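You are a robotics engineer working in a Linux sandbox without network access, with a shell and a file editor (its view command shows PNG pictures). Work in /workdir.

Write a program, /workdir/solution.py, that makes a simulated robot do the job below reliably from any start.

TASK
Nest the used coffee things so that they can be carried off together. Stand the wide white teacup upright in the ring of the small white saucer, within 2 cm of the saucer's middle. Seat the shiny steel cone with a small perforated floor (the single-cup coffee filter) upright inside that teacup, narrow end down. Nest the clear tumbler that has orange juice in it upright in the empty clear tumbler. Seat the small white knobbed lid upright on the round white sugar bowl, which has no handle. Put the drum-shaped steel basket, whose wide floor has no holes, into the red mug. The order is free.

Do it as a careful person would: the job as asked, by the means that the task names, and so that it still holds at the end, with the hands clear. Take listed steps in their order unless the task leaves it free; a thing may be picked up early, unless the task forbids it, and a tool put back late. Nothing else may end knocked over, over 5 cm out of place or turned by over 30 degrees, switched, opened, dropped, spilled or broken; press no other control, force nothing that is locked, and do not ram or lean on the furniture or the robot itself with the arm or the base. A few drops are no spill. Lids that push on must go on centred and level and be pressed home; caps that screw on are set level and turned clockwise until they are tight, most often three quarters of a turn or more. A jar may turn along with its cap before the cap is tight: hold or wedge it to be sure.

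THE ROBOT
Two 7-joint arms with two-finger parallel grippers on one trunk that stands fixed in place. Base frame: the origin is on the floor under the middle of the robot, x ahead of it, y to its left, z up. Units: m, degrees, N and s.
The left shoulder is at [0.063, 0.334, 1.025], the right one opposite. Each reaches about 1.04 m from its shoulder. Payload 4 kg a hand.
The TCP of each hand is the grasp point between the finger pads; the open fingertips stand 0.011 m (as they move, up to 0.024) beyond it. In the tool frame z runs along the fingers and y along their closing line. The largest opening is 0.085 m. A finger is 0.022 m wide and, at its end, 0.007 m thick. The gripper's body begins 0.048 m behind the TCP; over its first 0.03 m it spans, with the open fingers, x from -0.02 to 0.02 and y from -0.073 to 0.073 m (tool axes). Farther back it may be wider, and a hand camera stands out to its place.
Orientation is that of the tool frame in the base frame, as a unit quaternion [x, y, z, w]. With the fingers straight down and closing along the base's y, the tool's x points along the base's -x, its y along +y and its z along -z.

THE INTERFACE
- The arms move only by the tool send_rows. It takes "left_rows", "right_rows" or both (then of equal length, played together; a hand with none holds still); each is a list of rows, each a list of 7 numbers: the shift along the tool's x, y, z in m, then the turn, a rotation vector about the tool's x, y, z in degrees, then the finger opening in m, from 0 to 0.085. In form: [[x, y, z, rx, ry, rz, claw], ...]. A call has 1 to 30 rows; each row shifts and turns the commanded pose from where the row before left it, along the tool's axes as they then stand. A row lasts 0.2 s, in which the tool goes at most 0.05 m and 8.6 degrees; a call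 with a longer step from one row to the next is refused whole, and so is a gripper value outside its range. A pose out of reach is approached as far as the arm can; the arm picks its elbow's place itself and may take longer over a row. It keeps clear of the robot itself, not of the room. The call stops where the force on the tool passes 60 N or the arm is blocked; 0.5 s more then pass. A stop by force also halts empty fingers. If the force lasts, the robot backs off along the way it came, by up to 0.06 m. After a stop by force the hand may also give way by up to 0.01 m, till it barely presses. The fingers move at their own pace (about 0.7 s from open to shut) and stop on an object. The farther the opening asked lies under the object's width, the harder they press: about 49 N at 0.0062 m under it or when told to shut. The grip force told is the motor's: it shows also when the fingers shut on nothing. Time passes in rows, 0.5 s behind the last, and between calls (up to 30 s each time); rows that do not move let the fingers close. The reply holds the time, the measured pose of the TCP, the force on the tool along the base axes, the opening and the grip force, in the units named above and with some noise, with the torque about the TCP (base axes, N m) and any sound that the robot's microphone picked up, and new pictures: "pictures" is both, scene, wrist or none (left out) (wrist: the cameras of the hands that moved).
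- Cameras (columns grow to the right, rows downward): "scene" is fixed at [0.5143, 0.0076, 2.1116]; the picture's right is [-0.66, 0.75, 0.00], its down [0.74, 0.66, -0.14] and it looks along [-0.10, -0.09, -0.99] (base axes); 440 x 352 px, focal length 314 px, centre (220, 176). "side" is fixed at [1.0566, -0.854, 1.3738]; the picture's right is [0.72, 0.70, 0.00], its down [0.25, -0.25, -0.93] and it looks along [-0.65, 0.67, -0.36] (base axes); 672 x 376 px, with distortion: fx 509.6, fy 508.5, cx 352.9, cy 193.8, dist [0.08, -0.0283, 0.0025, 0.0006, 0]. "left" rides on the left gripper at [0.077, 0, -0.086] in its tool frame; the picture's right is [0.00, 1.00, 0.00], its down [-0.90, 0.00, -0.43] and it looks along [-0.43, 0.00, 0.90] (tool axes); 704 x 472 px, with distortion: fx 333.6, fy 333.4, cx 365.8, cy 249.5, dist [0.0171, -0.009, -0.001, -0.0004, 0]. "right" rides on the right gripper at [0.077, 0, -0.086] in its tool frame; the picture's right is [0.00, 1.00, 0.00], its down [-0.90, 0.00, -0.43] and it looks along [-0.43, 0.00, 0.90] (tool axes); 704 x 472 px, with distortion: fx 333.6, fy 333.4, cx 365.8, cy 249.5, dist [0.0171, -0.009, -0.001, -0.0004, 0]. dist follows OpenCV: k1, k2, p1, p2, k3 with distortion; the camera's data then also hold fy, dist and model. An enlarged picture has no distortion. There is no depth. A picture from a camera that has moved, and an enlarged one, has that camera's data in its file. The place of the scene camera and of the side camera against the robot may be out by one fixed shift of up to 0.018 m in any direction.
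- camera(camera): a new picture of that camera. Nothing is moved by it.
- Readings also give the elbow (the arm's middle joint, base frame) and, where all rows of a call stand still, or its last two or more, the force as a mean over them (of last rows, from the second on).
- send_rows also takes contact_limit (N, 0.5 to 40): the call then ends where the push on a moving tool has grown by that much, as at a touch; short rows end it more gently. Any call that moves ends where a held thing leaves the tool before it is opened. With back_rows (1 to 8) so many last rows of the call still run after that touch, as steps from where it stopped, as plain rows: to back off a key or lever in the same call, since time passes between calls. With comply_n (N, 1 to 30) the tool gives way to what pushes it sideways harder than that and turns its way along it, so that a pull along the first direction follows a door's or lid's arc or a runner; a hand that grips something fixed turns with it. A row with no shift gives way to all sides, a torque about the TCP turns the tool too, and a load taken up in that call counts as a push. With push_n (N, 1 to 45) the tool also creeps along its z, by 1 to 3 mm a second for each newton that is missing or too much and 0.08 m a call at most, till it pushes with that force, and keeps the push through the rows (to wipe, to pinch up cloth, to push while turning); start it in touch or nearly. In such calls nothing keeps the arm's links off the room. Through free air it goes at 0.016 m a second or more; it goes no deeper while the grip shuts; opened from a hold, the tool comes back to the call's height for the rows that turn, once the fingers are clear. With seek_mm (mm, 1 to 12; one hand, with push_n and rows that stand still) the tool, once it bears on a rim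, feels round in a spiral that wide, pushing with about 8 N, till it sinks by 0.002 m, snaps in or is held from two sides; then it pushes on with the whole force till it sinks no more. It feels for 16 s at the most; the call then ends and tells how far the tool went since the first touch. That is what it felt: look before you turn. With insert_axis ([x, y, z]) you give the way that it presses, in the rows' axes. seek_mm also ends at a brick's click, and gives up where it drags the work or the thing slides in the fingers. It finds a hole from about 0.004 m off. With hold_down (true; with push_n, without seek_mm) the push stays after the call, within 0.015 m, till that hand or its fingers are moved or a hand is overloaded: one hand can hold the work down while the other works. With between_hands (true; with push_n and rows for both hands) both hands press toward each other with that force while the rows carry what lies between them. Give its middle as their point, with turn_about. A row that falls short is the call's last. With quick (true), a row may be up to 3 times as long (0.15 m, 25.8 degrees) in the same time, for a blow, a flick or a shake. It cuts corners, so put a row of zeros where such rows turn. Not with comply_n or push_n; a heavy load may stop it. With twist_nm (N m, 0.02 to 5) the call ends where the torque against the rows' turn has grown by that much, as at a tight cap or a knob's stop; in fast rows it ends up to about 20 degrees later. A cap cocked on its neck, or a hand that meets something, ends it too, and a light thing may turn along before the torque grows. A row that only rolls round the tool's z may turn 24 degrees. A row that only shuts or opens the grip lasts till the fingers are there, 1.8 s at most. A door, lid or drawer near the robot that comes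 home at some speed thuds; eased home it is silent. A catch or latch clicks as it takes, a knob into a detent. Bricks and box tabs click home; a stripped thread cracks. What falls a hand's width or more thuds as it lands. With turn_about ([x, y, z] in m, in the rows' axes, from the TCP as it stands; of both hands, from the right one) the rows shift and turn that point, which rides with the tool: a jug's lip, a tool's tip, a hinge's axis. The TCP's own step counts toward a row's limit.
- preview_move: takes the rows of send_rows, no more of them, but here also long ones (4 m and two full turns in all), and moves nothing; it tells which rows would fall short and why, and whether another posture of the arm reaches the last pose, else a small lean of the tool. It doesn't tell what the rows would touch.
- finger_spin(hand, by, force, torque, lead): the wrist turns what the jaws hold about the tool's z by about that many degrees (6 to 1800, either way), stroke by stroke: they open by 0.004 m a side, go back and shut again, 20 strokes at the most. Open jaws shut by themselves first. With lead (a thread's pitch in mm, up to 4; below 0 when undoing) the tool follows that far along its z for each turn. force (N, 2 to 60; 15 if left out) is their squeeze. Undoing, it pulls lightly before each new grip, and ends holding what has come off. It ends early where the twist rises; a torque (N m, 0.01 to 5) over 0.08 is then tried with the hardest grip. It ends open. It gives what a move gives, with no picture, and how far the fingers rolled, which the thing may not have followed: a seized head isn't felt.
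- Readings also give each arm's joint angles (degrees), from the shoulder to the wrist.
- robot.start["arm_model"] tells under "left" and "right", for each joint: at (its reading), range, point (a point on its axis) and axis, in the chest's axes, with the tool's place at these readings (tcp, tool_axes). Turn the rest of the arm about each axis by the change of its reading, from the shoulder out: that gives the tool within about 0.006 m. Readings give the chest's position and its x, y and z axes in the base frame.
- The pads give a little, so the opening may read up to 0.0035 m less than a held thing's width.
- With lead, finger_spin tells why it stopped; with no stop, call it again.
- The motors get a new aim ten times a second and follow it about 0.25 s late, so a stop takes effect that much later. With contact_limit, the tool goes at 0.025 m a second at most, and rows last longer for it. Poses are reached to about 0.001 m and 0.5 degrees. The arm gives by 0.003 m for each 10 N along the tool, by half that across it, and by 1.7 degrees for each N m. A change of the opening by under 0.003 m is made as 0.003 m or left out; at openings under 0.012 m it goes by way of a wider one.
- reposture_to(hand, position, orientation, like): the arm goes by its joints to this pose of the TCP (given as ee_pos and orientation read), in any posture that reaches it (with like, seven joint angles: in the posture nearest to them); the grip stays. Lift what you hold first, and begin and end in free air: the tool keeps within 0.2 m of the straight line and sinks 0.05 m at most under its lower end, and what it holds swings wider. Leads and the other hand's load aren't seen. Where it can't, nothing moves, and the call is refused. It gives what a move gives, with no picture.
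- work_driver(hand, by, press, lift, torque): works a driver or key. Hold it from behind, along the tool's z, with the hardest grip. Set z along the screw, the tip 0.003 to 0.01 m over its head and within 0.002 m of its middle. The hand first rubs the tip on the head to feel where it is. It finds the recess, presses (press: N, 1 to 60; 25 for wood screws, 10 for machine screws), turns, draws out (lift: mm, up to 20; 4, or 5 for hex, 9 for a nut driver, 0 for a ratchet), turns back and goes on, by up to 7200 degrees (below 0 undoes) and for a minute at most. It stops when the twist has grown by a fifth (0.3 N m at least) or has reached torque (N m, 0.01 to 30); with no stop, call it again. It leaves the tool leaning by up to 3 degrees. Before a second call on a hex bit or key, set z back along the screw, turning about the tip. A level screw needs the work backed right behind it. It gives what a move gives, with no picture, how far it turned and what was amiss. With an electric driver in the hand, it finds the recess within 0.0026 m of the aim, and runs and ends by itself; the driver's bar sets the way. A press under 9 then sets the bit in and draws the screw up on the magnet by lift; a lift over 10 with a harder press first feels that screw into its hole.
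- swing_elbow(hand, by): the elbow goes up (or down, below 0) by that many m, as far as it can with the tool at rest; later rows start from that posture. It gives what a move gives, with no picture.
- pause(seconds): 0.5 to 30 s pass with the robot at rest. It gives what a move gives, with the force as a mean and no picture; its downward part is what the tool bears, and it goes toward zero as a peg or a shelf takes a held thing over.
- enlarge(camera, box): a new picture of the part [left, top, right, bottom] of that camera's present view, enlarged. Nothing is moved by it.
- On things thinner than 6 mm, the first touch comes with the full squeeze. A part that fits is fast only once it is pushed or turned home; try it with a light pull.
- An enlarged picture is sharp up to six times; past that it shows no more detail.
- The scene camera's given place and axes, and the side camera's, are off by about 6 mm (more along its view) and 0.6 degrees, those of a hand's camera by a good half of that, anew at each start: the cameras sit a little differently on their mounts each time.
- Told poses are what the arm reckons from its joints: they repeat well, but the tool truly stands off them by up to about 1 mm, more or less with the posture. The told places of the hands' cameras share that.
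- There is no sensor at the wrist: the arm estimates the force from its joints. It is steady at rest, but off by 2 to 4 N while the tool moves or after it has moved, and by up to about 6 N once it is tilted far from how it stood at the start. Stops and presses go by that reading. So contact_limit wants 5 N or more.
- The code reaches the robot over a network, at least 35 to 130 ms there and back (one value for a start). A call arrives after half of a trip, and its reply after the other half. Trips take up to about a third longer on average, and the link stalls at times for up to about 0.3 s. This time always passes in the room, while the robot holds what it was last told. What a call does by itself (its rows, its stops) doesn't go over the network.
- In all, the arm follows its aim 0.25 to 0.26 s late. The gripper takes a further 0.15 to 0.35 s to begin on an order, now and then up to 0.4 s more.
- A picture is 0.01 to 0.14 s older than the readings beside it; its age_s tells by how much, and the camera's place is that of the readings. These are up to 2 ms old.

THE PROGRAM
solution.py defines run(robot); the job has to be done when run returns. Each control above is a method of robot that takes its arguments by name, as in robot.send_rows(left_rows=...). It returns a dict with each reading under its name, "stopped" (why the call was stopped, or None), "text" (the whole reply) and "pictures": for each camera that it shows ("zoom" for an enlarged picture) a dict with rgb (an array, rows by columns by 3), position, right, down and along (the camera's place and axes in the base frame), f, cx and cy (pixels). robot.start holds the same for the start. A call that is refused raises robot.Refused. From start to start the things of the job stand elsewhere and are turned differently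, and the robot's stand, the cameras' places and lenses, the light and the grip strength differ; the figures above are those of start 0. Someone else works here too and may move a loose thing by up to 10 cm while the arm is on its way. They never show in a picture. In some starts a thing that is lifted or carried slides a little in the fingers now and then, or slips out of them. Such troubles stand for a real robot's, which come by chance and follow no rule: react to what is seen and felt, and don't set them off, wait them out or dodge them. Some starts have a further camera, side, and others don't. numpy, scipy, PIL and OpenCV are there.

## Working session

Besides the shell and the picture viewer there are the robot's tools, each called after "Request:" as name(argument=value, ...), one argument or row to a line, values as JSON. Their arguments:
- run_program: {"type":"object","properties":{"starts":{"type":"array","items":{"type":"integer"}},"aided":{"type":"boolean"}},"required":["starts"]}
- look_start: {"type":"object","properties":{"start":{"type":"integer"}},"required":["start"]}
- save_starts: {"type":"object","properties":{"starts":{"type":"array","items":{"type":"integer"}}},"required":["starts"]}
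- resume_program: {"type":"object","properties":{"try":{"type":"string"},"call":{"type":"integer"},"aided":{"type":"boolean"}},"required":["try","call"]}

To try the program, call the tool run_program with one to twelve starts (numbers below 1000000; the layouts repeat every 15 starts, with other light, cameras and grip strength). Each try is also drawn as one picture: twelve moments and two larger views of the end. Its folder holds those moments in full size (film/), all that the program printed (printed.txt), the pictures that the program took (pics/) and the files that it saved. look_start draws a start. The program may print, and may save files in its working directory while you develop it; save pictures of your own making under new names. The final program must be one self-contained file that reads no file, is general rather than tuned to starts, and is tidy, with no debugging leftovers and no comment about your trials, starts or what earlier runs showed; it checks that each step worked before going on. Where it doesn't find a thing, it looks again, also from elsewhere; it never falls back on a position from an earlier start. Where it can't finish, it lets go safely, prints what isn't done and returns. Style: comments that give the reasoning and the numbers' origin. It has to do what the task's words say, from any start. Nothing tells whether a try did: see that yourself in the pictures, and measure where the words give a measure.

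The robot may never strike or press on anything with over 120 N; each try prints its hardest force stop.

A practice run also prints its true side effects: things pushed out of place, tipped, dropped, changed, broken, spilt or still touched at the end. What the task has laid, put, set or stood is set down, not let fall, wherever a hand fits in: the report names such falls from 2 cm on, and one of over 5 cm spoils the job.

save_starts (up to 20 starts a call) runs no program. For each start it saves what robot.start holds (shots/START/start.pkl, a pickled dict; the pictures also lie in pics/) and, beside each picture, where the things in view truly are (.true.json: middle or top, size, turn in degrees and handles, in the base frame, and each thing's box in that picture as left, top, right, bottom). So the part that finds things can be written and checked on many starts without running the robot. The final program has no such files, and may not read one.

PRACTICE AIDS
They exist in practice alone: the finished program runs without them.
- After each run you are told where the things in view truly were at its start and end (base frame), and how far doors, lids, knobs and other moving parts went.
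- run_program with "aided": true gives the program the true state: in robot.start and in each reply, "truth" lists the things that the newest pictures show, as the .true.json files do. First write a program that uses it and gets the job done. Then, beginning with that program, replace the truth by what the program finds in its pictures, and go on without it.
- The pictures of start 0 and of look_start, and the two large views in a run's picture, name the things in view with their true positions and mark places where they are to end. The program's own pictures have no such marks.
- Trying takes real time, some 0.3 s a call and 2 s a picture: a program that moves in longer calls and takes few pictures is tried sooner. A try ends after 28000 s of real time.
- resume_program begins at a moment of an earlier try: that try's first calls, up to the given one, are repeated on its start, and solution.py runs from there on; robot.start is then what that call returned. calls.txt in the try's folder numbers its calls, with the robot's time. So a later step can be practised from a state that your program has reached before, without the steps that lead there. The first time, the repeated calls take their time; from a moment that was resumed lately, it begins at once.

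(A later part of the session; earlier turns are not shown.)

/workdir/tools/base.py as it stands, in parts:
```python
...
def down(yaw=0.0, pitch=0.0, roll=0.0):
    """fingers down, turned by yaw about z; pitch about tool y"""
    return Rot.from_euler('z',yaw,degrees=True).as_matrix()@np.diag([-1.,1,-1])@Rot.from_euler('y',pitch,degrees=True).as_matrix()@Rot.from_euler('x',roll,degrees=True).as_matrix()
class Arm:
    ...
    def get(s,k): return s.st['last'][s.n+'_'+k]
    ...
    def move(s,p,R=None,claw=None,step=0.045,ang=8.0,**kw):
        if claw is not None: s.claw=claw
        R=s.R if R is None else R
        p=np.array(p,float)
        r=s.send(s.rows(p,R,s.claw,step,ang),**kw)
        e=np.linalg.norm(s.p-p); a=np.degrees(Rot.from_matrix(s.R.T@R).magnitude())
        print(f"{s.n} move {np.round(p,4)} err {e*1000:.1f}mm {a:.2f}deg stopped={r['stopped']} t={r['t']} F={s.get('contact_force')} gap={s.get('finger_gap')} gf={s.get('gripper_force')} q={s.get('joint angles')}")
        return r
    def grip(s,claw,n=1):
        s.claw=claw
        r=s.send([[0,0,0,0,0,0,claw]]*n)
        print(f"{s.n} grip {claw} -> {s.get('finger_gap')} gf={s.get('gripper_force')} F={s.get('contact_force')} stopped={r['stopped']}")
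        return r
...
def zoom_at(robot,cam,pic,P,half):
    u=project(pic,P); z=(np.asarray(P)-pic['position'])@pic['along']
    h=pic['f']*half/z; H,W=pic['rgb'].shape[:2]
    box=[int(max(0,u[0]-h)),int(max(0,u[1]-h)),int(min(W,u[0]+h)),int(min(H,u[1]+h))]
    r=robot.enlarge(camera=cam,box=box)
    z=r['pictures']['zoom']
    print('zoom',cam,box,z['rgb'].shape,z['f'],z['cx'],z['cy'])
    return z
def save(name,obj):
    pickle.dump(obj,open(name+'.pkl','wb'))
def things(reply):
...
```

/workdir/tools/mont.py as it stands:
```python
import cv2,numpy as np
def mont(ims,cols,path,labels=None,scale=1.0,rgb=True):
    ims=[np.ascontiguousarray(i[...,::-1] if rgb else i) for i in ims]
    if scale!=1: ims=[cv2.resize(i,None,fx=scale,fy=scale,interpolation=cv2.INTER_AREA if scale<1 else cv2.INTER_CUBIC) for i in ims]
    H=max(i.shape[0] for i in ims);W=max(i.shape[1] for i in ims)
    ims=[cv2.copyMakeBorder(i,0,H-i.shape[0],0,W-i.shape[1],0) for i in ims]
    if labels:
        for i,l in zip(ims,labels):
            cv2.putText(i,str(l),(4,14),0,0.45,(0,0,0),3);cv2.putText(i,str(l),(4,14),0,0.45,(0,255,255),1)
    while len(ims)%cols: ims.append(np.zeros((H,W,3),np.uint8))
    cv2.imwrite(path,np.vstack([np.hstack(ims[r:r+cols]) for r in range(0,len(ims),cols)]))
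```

View /workdir/view/ex1_side.png

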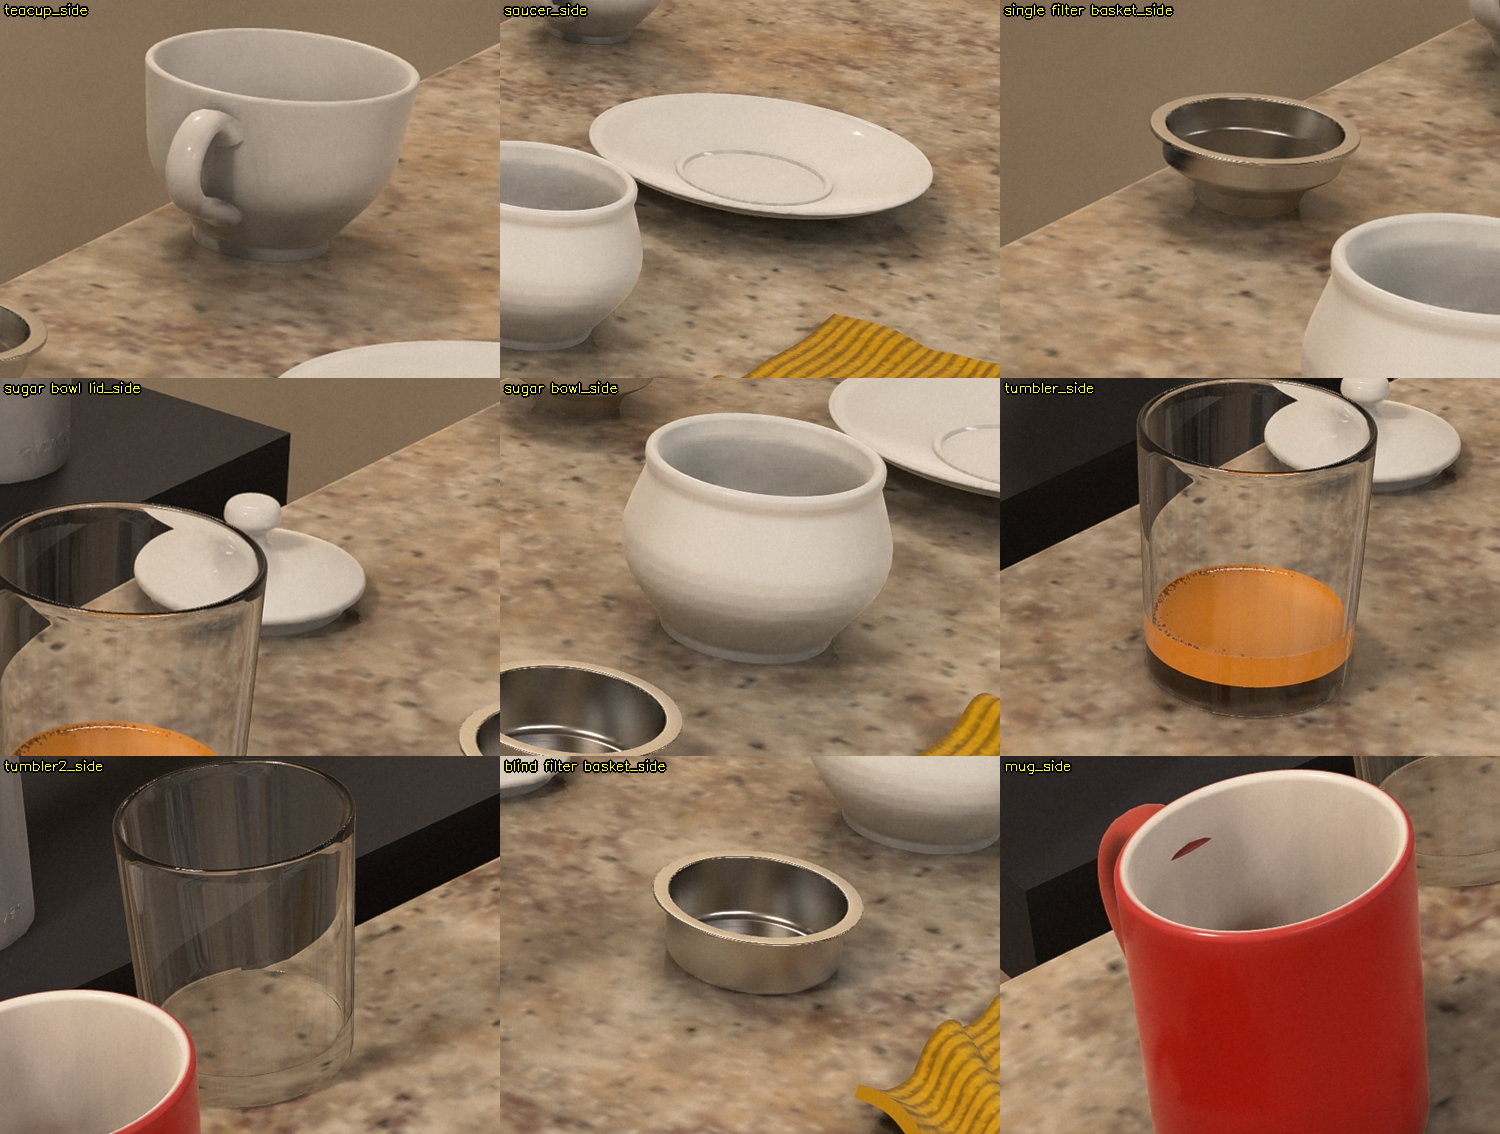

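View /workdir/view/ex1_obl_z.png

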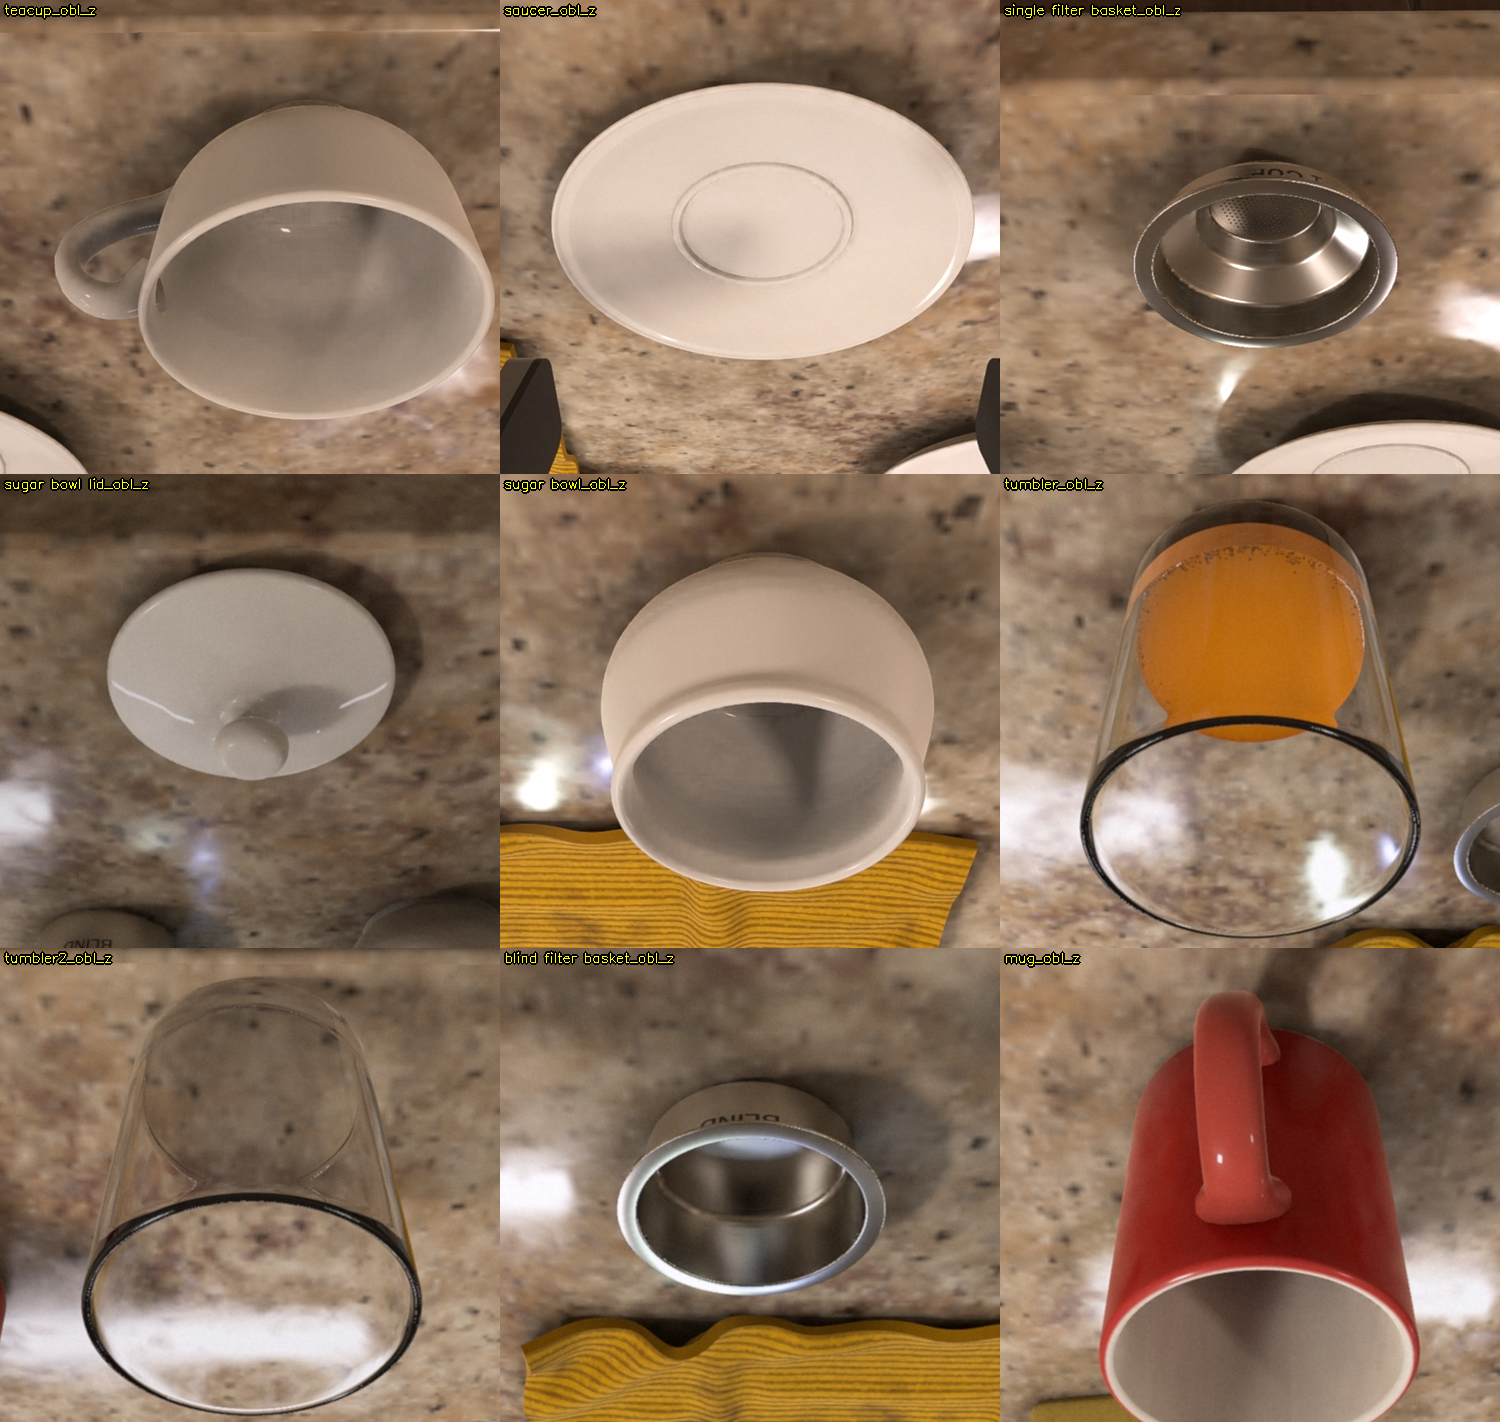

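View /workdir/view/ex1_top_z.png

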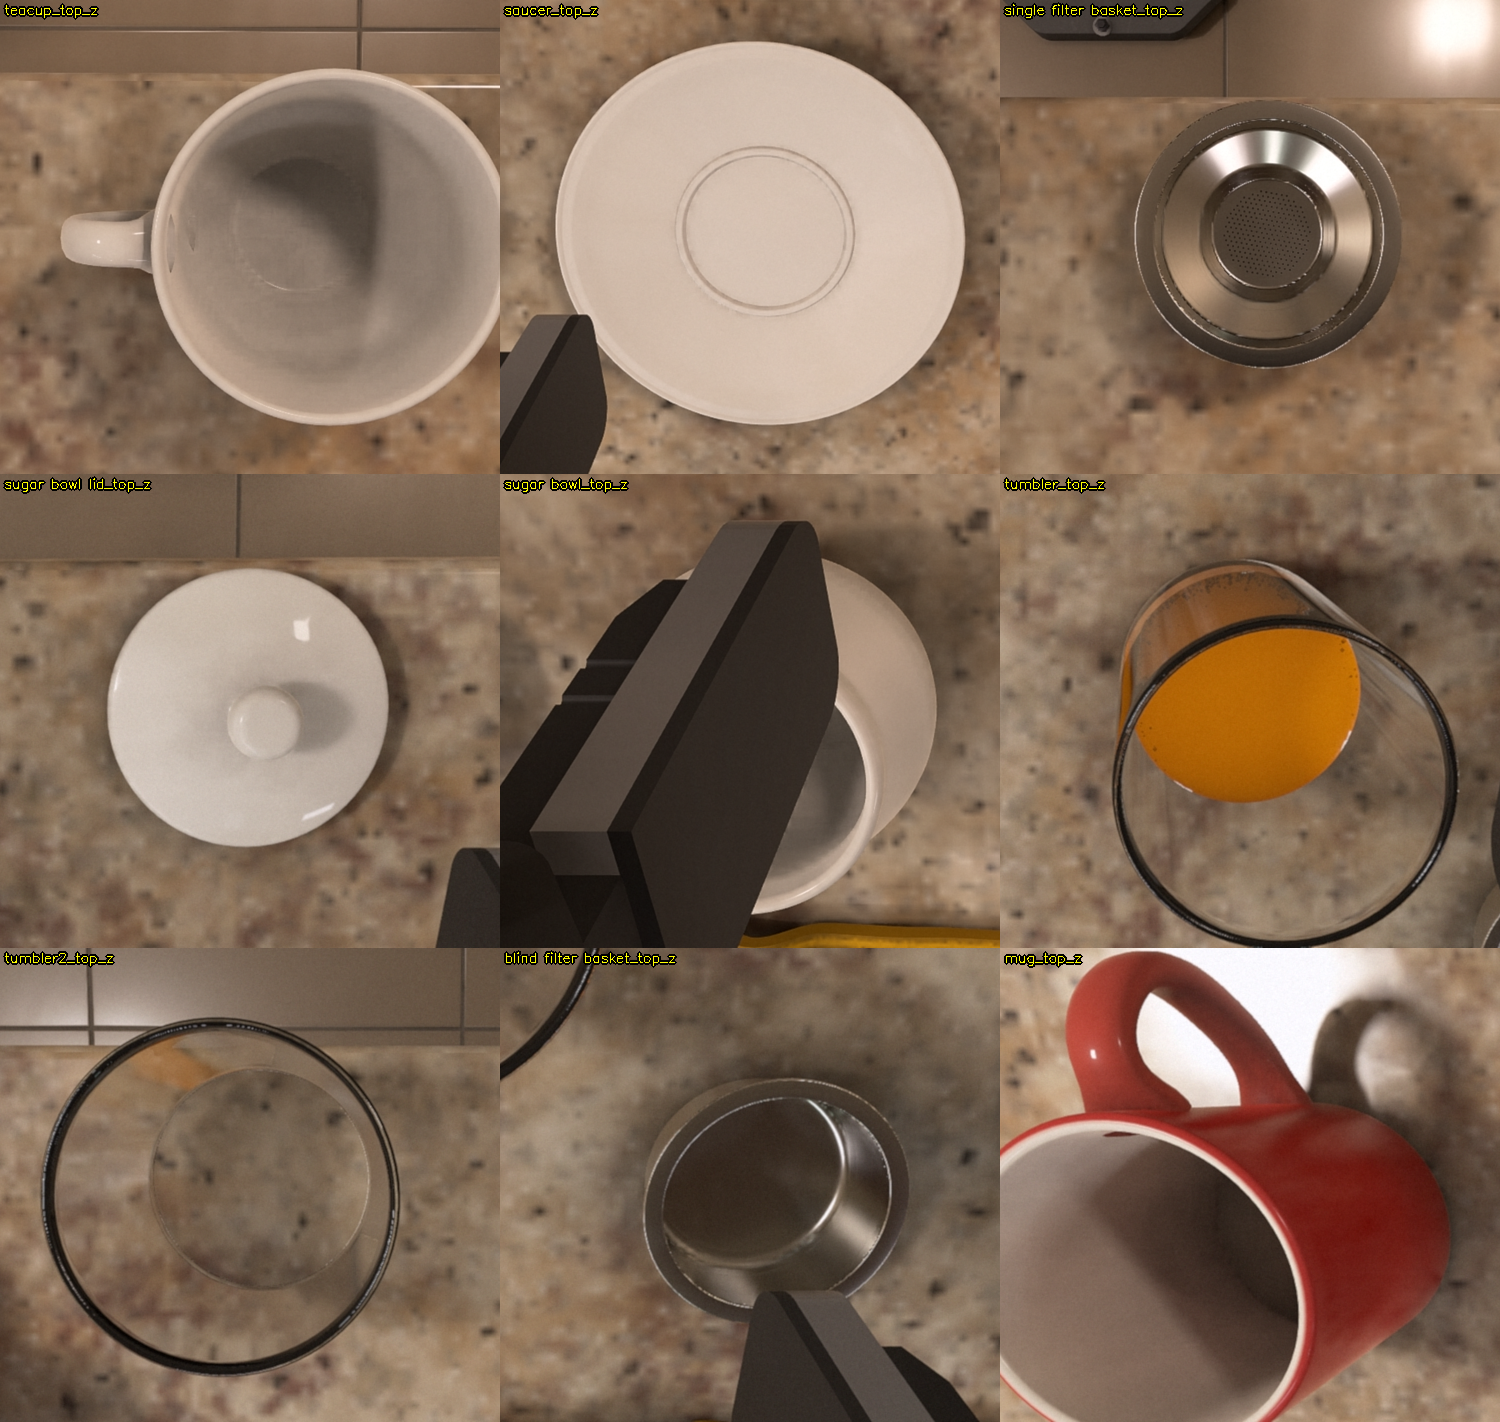

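```bash
cd /workdir; cat > tools/ex2.py <<'EOF'
def tip(gap): return 0.0235 if gap<0.02 else 0.0235-(gap-0.02)/0.065*0.0125
def show(robot,st,names):
    r=robot.camera(camera='scene')
    for n,t in things(r).items():
        if any(n.startswith(m) for m in names): print('   truth',n,t['centre'],t['tilt'],t['foot_top_z'])
def run(robot):
    st={'last':robot.start}
    T=things(robot.start)
    L=Arm(robot,'left',st);Rr=Arm(robot,'right',st)
    out={}
    side=robot.start['pictures']['side']
    # gripper outline, seen square on by the side camera
    P=np.array([0.62,-0.40,1.17])
    d=P-side['position']; yaw=np.degrees(np.arctan2(d[1],d[0]))-180
    Rr.move(P,down(yaw))
    for g in (0.085,0.06,0.04,0.02,0.0):
        Rr.grip(g,3)
        out[f'g{g}']=zoom_at(robot,'side',side,P+[0,0,0.035],0.075); out[f'g{g}']['tcp']=(Rr.p,Rr.R,Rr.get('finger_gap'))
        out[f'w{g}']=robot.camera(camera='right')['pictures']['right']
    Rr.move(P,down(yaw-90))
    out['gside']=zoom_at(robot,'side',side,P+[0,0,0.065],0.11); out['gside']['tcp']=(Rr.p,Rr.R,Rr.get('finger_gap'))
    # inside grip on the drum basket
    c=np.array(T['blind filter basket']['centre']); R=down(-60)
    Rr.move([c[0],c[1],1.1],R,0.025)
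    Rr.move([c[0],c[1],0.97],R)
    Rr.move([c[0],c[1],0.933-0.010+0.022],R,step=0.005,contact_limit=8)
    out['a0']=zoom_at(robot,'side',side,c+[0,0,0.02],0.06)
    for g in (0.034,0.038,0.042,0.046,0.05):
        Rr.grip(g,3)
    out['a1']=zoom_at(robot,'side',side,c+[0,0,0.02],0.06)
    show(robot,st,['blind'])
    Rr.move([c[0],c[1],1.0],R,step=0.01)
    out['a2']=zoom_at(robot,'side',side,c+[0,0,0.07],0.06)
    show(robot,st,['blind'])
    Rr.move([c[0],c[1],1.08],R,step=0.02)
    m=np.array([0.568,-0.571,1.08]); R=down(-110)
    Rr.move(m,R,step=0.03)
    out['a3']=robot.camera(camera='right')['pictures']['right']
    for z in (1.045,1.03,1.02,1.01,1.0,0.99,0.98):
        r=Rr.move([m[0],m[1],z],R,step=0.003,contact_limit=6)
        out[f'b{z}']=zoom_at(robot,'side',side,[m[0],m[1],1.02],0.06)
        show(robot,st,['blind','mug'])
        if r['stopped']: break
    out['a4']=robot.camera(camera='right')['pictures']['right']
    Rr.grip(0.03,3)
    Rr.move([m[0],m[1],1.1],R,step=0.01)
    out['a5']=robot.camera(camera='right')['pictures']['right']
    show(robot,st,['blind','mug'])
    save('ex2',out)
EOF
cat tools/base.py tools/ex2.py > solution.py
```

```text
(no output)
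```

Request:
run_program(
  starts=[0],
  aided=true,
)

```text
start 0: the program ran to its end; ended at 54 s after 55 calls; force stops 0; side effects: none; picture: runs/003_start0/film.png
truly, at the start (base frame, m): teacup middle [0.485, 0.399, 0.941], turned -90.0 degrees; saucer middle [0.645, 0.253, 0.92], turned -50.0 degrees; single filter basket middle [0.48, 0.199, 0.923], turned -100.0 degrees; teacup top [0.485, 0.411, 0.917], turned -90.0 degrees; sugar bowl lid middle [0.481, -0.026, 0.928], turned 36.0 degrees; sugar bowl middle [0.634, 0.049, 0.942], turned 65.0 degrees; tumbler middle [0.555, -0.194, 0.956], turned 64.0 degrees; tumbler middle [0.481, -0.442, 0.956], turned -146.0 degrees; blind filter basket middle [0.643, -0.087, 0.922], turned -84.0 degrees; mug middle [0.55, -0.573, 0.957], turned -174.0 degrees
truly, at the end (base frame, m): teacup middle [0.485, 0.399, 0.941], turned -90.0 degrees; saucer middle [0.645, 0.253, 0.92], turned -50.0 degrees; single filter basket middle [0.48, 0.199, 0.923], turned -100.0 degrees; teacup top [0.485, 0.411, 0.917], turned -90.0 degrees; sugar bowl lid middle [0.481, -0.026, 0.928], turned 36.0 degrees; sugar bowl middle [0.634, 0.049, 0.942], turned 65.0 degrees; tumbler middle [0.555, -0.194, 0.956], turned 64.0 degrees; tumbler middle [0.481, -0.442, 0.956], turned -146.0 degrees; blind filter basket middle [0.568, -0.571, 0.965], turned -131.0 degrees; mug middle [0.55, -0.573, 0.957], turned -174.0 degrees; sponge middle [0.745, -0.62, 0.926]; steel milk jug middle [0.81, -0.49, 0.965], turned 110.0 degrees; measuring jug middle [0.88, -0.655, 0.982], turned -105.0 degrees
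truly, parts that move: hot water button slides from 0 (shut) to 2 (open) mm: -0 at the start, -0 to -0 on the way, -0 at the end; two-cup button slides from 0 (shut) to 2 (open) mm: -0 at the start, -0 to -0 on the way, -0 at the end; one-cup button slides from 0 (shut) to 2 (open) mm: -0 at the start, -0 to -0 on the way, -0 at the end; steam wand turns from 0 (shut) to 38 (open) degrees: -0 at the start, -0 to -0 on the way, -0 at the end
right move [ 0.643 -0.087  1.08 ] err 0.8mm 0.30deg stopped=None t=34.5 F=[0.3, 0.1, -0.5] gap=0.0495 gf=0.0 q=[22.1, 54.2, -3.6, 14.0, 3.2, 112.1, 96.7]
right move [ 0.568 -0.571  1.08 ] err 1.0mm 0.26deg stopped=None t=38.7 F=[-1.7, -0.5, 0.4] gap=0.0495 gf=0.0 q=[-22.7, 36.0, 6.8, 49.7, -4.0, 94.4, 97.7]
right move [ 0.568 -0.571  1.045] err 1.3mm 0.20deg stopped=None t=41.9 F=[-0.4, -0.4, 1.8] gap=0.0495 gf=0.2 q=[-22.4, 35.9, 6.4, 56.1, -3.8, 88.0, 97.6]
zoom side [181, 256, 278, 353] (378, 672, 3) 2000.2 815.5 -241.7
   truth blind filter basket [0.569, -0.57, 1.018] 1 [1.006, 1.03]
   truth mug [0.55, -0.573, 0.957] 0 [0.91, 1.005]
right move [ 0.568 -0.571  1.03 ] err 0.9mm 0.34deg stopped=None t=44.0 F=[-1.3, -0.6, 0.3] gap=0.0495 gf=0.0 q=[-22.5, 36.0, 6.2, 58.6, -3.7, 85.5, 98.2]
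zoom side [181, 256, 278, 353] (378, 672, 3) 2000.2 815.5 -241.7
   truth blind filter basket [0.568, -0.57, 1.003] 1 [0.991, 1.015]
   truth mug [0.55, -0.573, 0.957] 0 [0.91, 1.005]
right move [ 0.568 -0.571  1.02 ] err 0.8mm 0.51deg stopped=None t=45.7 F=[-0.1, 0.7, 0.9] gap=0.0495 gf=0.0 q=[-22.2, 36.5, 6.4, 59.5, -3.4, 84.2, 97.6]
zoom side [181, 256, 278, 353] (378, 672, 3) 2000.2 815.5 -241.7
   truth blind filter basket [0.568, -0.571, 0.993] 1 [0.981, 1.005]
   truth mug [0.55, -0.573, 0.957] 0 [0.91, 1.005]
right move [ 0.568 -0.571  1.01 ] err 0.8mm 0.26deg stopped=None t=47.5 F=[-0.4, -0.7, 0.3] gap=0.0495 gf=0.0 q=[-21.6, 36.4, 7.9, 61.8, -4.7, 82.0, 98.5]
zoom side [181, 256, 278, 353] (378, 672, 3) 2000.2 815.5 -241.7
   truth blind filter basket [0.568, -0.57, 0.983] 1 [0.971, 0.995]
   truth mug [0.55, -0.573, 0.957] 0 [0.91, 1.005]
right move [ 0.568 -0.571  1.   ] err 4.2mm 0.40deg stopped=stopped in row 4 (right hand): the force on the tool changed by as much as was asked; the commanded pose now lies on the row's line, as far along as the tool got t=49.5 F=[-0.7, 0.5, -0.4] gap=0.048 gf=0.1 q=[-21.8, 36.5, 7.6, 62.6, -4.7, 81.0, 99.0]
zoom side [181, 256, 278, 353] (378, 672, 3) 2000.2 815.5 -241.7
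   truth blind filter basket [0.568, -0.571, 0.965] 1 [0.953, 0.978]
   truth mug [0.55, -0.573, 0.958] 0 [0.91, 1.005]
right grip 0.03 -> 0.0305 gf=0.0 F=[-0.3, 0.4, 0.9] stopped=None
right move [ 0.568 -0.571  1.1  ] err 0.9mm 0.26deg stopped=None t=54.1 F=[-1.5, -0.5, 1.5] gap=0.0305 gf=0.1 q=[-22.6, 36.9, 7.5, 44.4, -4.5, 99.1, 97.8]
   truth blind filter basket [0.568, -0.571, 0.965] 1 [0.953, 0.978]
   truth mug [0.55, -0.573, 0.957] 0 [0.91, 1.005]
```

```bash
cd /workdir; head -42 runs/003_start0/printed.txt; python3 -c "
import sys;sys.path.insert(0,'tools')
from mont import *
import pickle
d=pickle.load(open('runs/003_start0/ex2.pkl','rb'))
print(d.keys())
ks=[k for k in d if k[0]=='g']
mont([d[k]['rgb'][:,110:562] for k in ks],3,'view/a.png',ks,1.3)
ks=[k for k in d if k[0] in 'ab']
mont([d[k]['rgb'][:,110:562] for k in ks],4,'view/b.png',ks)
"
```

```text
right move [ 0.62 -0.4   1.17] err 0.9mm 0.17deg stopped=None t=2.8 F=[-0.2, -1.0, 0.2] gap=0.0853 gf=0.0 q=[-4.1, 42.5, 15.4, 20.4, -11.4, 117.6, 144.1]
right grip 0.085 -> 0.0853 gf=0.1 F=[0.7, -0.9, 0.6] stopped=None
zoom side [297, 82, 415, 200] (378, 672, 3) 1630.3 326.0 357.7
right grip 0.06 -> 0.0605 gf=0.0 F=[0.7, -0.9, 0.5] stopped=None
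zoom side [297, 82, 415, 200] (378, 672, 3) 1630.3 326.0 357.7
right grip 0.04 -> 0.0405 gf=0.1 F=[0.5, -1.0, 0.5] stopped=None
zoom side [297, 82, 415, 200] (378, 672, 3) 1630.3 326.0 357.7
right grip 0.02 -> 0.0205 gf=0.1 F=[0.7, -1.0, 0.5] stopped=None
zoom side [297, 82, 415, 200] (378, 672, 3) 1630.3 326.0 357.7
right grip 0.0 -> 0.0 gf=36.7 F=[0.6, -0.9, 0.5] stopped=None
zoom side [297, 82, 415, 200] (378, 672, 3) 1630.3 326.0 357.7
right move [ 0.62 -0.4   1.17] err 1.0mm 0.38deg stopped=None t=15.9 F=[-0.7, -0.9, 0.0] gap=0.0 gf=35.9 q=[-6.7, 42.8, 3.2, 19.6, -2.5, 117.8, 51.4]
zoom side [268, 30, 444, 206] (378, 672, 3) 1096.5 329.4 351.1
right move [ 0.643 -0.087  1.1  ] err 13.5mm 2.68deg stopped=None t=18.8 F=[0.2, 0.5, 1.0] gap=0.0248 gf=0.1 q=[21.1, 56.0, -8.7, 5.3, 8.2, 118.6, 95.2]
right move [ 0.643 -0.087  0.97 ] err 1.0mm 0.30deg stopped=None t=20.4 F=[-0.8, 0.0, 1.1] gap=0.0248 gf=0.0 q=[21.1, 49.0, -3.7, 44.9, 2.8, 85.9, 96.0]
right move [ 0.643 -0.087  0.945] err 1.0mm 0.19deg stopped=None t=22.2 F=[0.1, 0.2, 1.7] gap=0.0248 gf=0.1 q=[21.0, 49.6, -4.0, 48.7, 3.0, 81.7, 96.2]
zoom side [451, 218, 517, 284] (378, 672, 3) 2924.5 -410.4 -137.5
right grip 0.034 -> 0.034 gf=0.0 F=[0.0, 0.2, 2.1] stopped=None
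right grip 0.038 -> 0.0385 gf=0.1 F=[0.1, 0.3, 1.7] stopped=None
right grip 0.042 -> 0.0395 gf=0.0 F=[0.5, 0.0, 2.6] stopped=None
right grip 0.046 -> 0.0467 gf=0.1 F=[-0.5, -0.2, 1.4] stopped=None
right grip 0.05 -> 0.048 gf=0.1 F=[-1.4, 0.2, 3.4] stopped=None
zoom side [451, 218, 517, 284] (378, 672, 3) 2924.5 -410.4 -137.5
   truth blind filter basket [0.642, -0.088, 0.922] 0 [0.91, 0.933]
right move [ 0.643 -0.087  1.   ] err 2.1mm 0.19deg stopped=None t=32.6 F=[-0.4, -0.3, 0.2] gap=0.0495 gf=0.1 q=[21.2, 49.3, -4.1, 39.4, 3.2, 91.5, 96.3]
zoom side [453, 193, 520, 259] (378, 672, 3) 2920.9 -424.2 5.0
   truth blind filter basket [0.643, -0.087, 0.971] 0 [0.959, 0.983]
right move [ 0.643 -0.087  1.08 ] err 0.8mm 0.30deg stopped=None t=34.5 F=[0.3, 0.1, -0.5] gap=0.0495 gf=0.0 q=[22.1, 54.2, -3.6, 14.0, 3.2, 112.1, 96.7]
right move [ 0.568 -0.571  1.08 ] err 1.0mm 0.26deg stopped=None t=38.7 F=[-1.7, -0.5, 0.4] gap=0.0495 gf=0.0 q=[-22.7, 36.0, 6.8, 49.7, -4.0, 94.4, 97.7]
right move [ 0.568 -0.571  1.045] err 1.3mm 0.20deg stopped=None t=41.9 F=[-0.4, -0.4, 1.8] gap=0.0495 gf=0.2 q=[-22.4, 35.9, 6.4, 56.1, -3.8, 88.0, 97.6]
zoom side [181, 256, 278, 353] (378, 672, 3) 2000.2 815.5 -241.7
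   truth blind filter basket [0.569, -0.57, 1.018] 1 [1.006, 1.03]
   truth mug [0.55, -0.573, 0.957] 0 [0.91, 1.005]
right move [ 0.568 -0.571  1.03 ] err 0.9mm 0.34deg stopped=None t=44.0 F=[-1.3, -0.6, 0.3] gap=0.0495 gf=0.0 q=[-22.5, 36.0, 6.2, 58.6, -3.7, 85.5, 98.2]
zoom side [181, 256, 278, 353] (378, 672, 3) 2000.2 815.5 -241.7
   truth blind filter basket [0.568, -0.57, 1.003] 1 [0.991, 1.015]
   truth mug [0.55, -0.573, 0.957] 0 [0.91, 1.005]
right move [ 0.568 -0.571  1.02 ] err 0.8mm 0.51deg stopped=None t=45.7 F=[-0.1, 0.7, 0.9] gap=0.0495 gf=0.0 q=[-22.2, 36.5, 6.4, 59.5, -3.4, 84.2, 97.6]
zoom side [181, 256, 278, 353] (378, 672, 3) 2000.2 815.5 -241.7
   truth blind filter basket [0.568, -0.571, 0.993] 1 [0.981, 1.005]
   truth mug [0.55, -0.573, 0.957] 0 [0.91, 1.005]
right move [ 0.568 -0.571  1.01 ] err 0.8mm 0.26deg stopped=None t=47.5 F=[-0.4, -0.7, 0.3] gap=0.0495 gf=0.0 q=[-21.6, 36.4, 7.9, 61.8, -4.7, 82.0, 98.5]
dict_keys(['g0.085', 'w0.085', 'g0.06', 'w0.06', 'g0.04', 'w0.04', 'g0.02', 'w0.02', 'g0.0', 'w0.0', 'gside', 'a0', 'a1', 'a2', 'a3', 'b1.045', 'b1.03', 'b1.02', 'b1.01', 'b1.0', 'a4', 'a5'])
```

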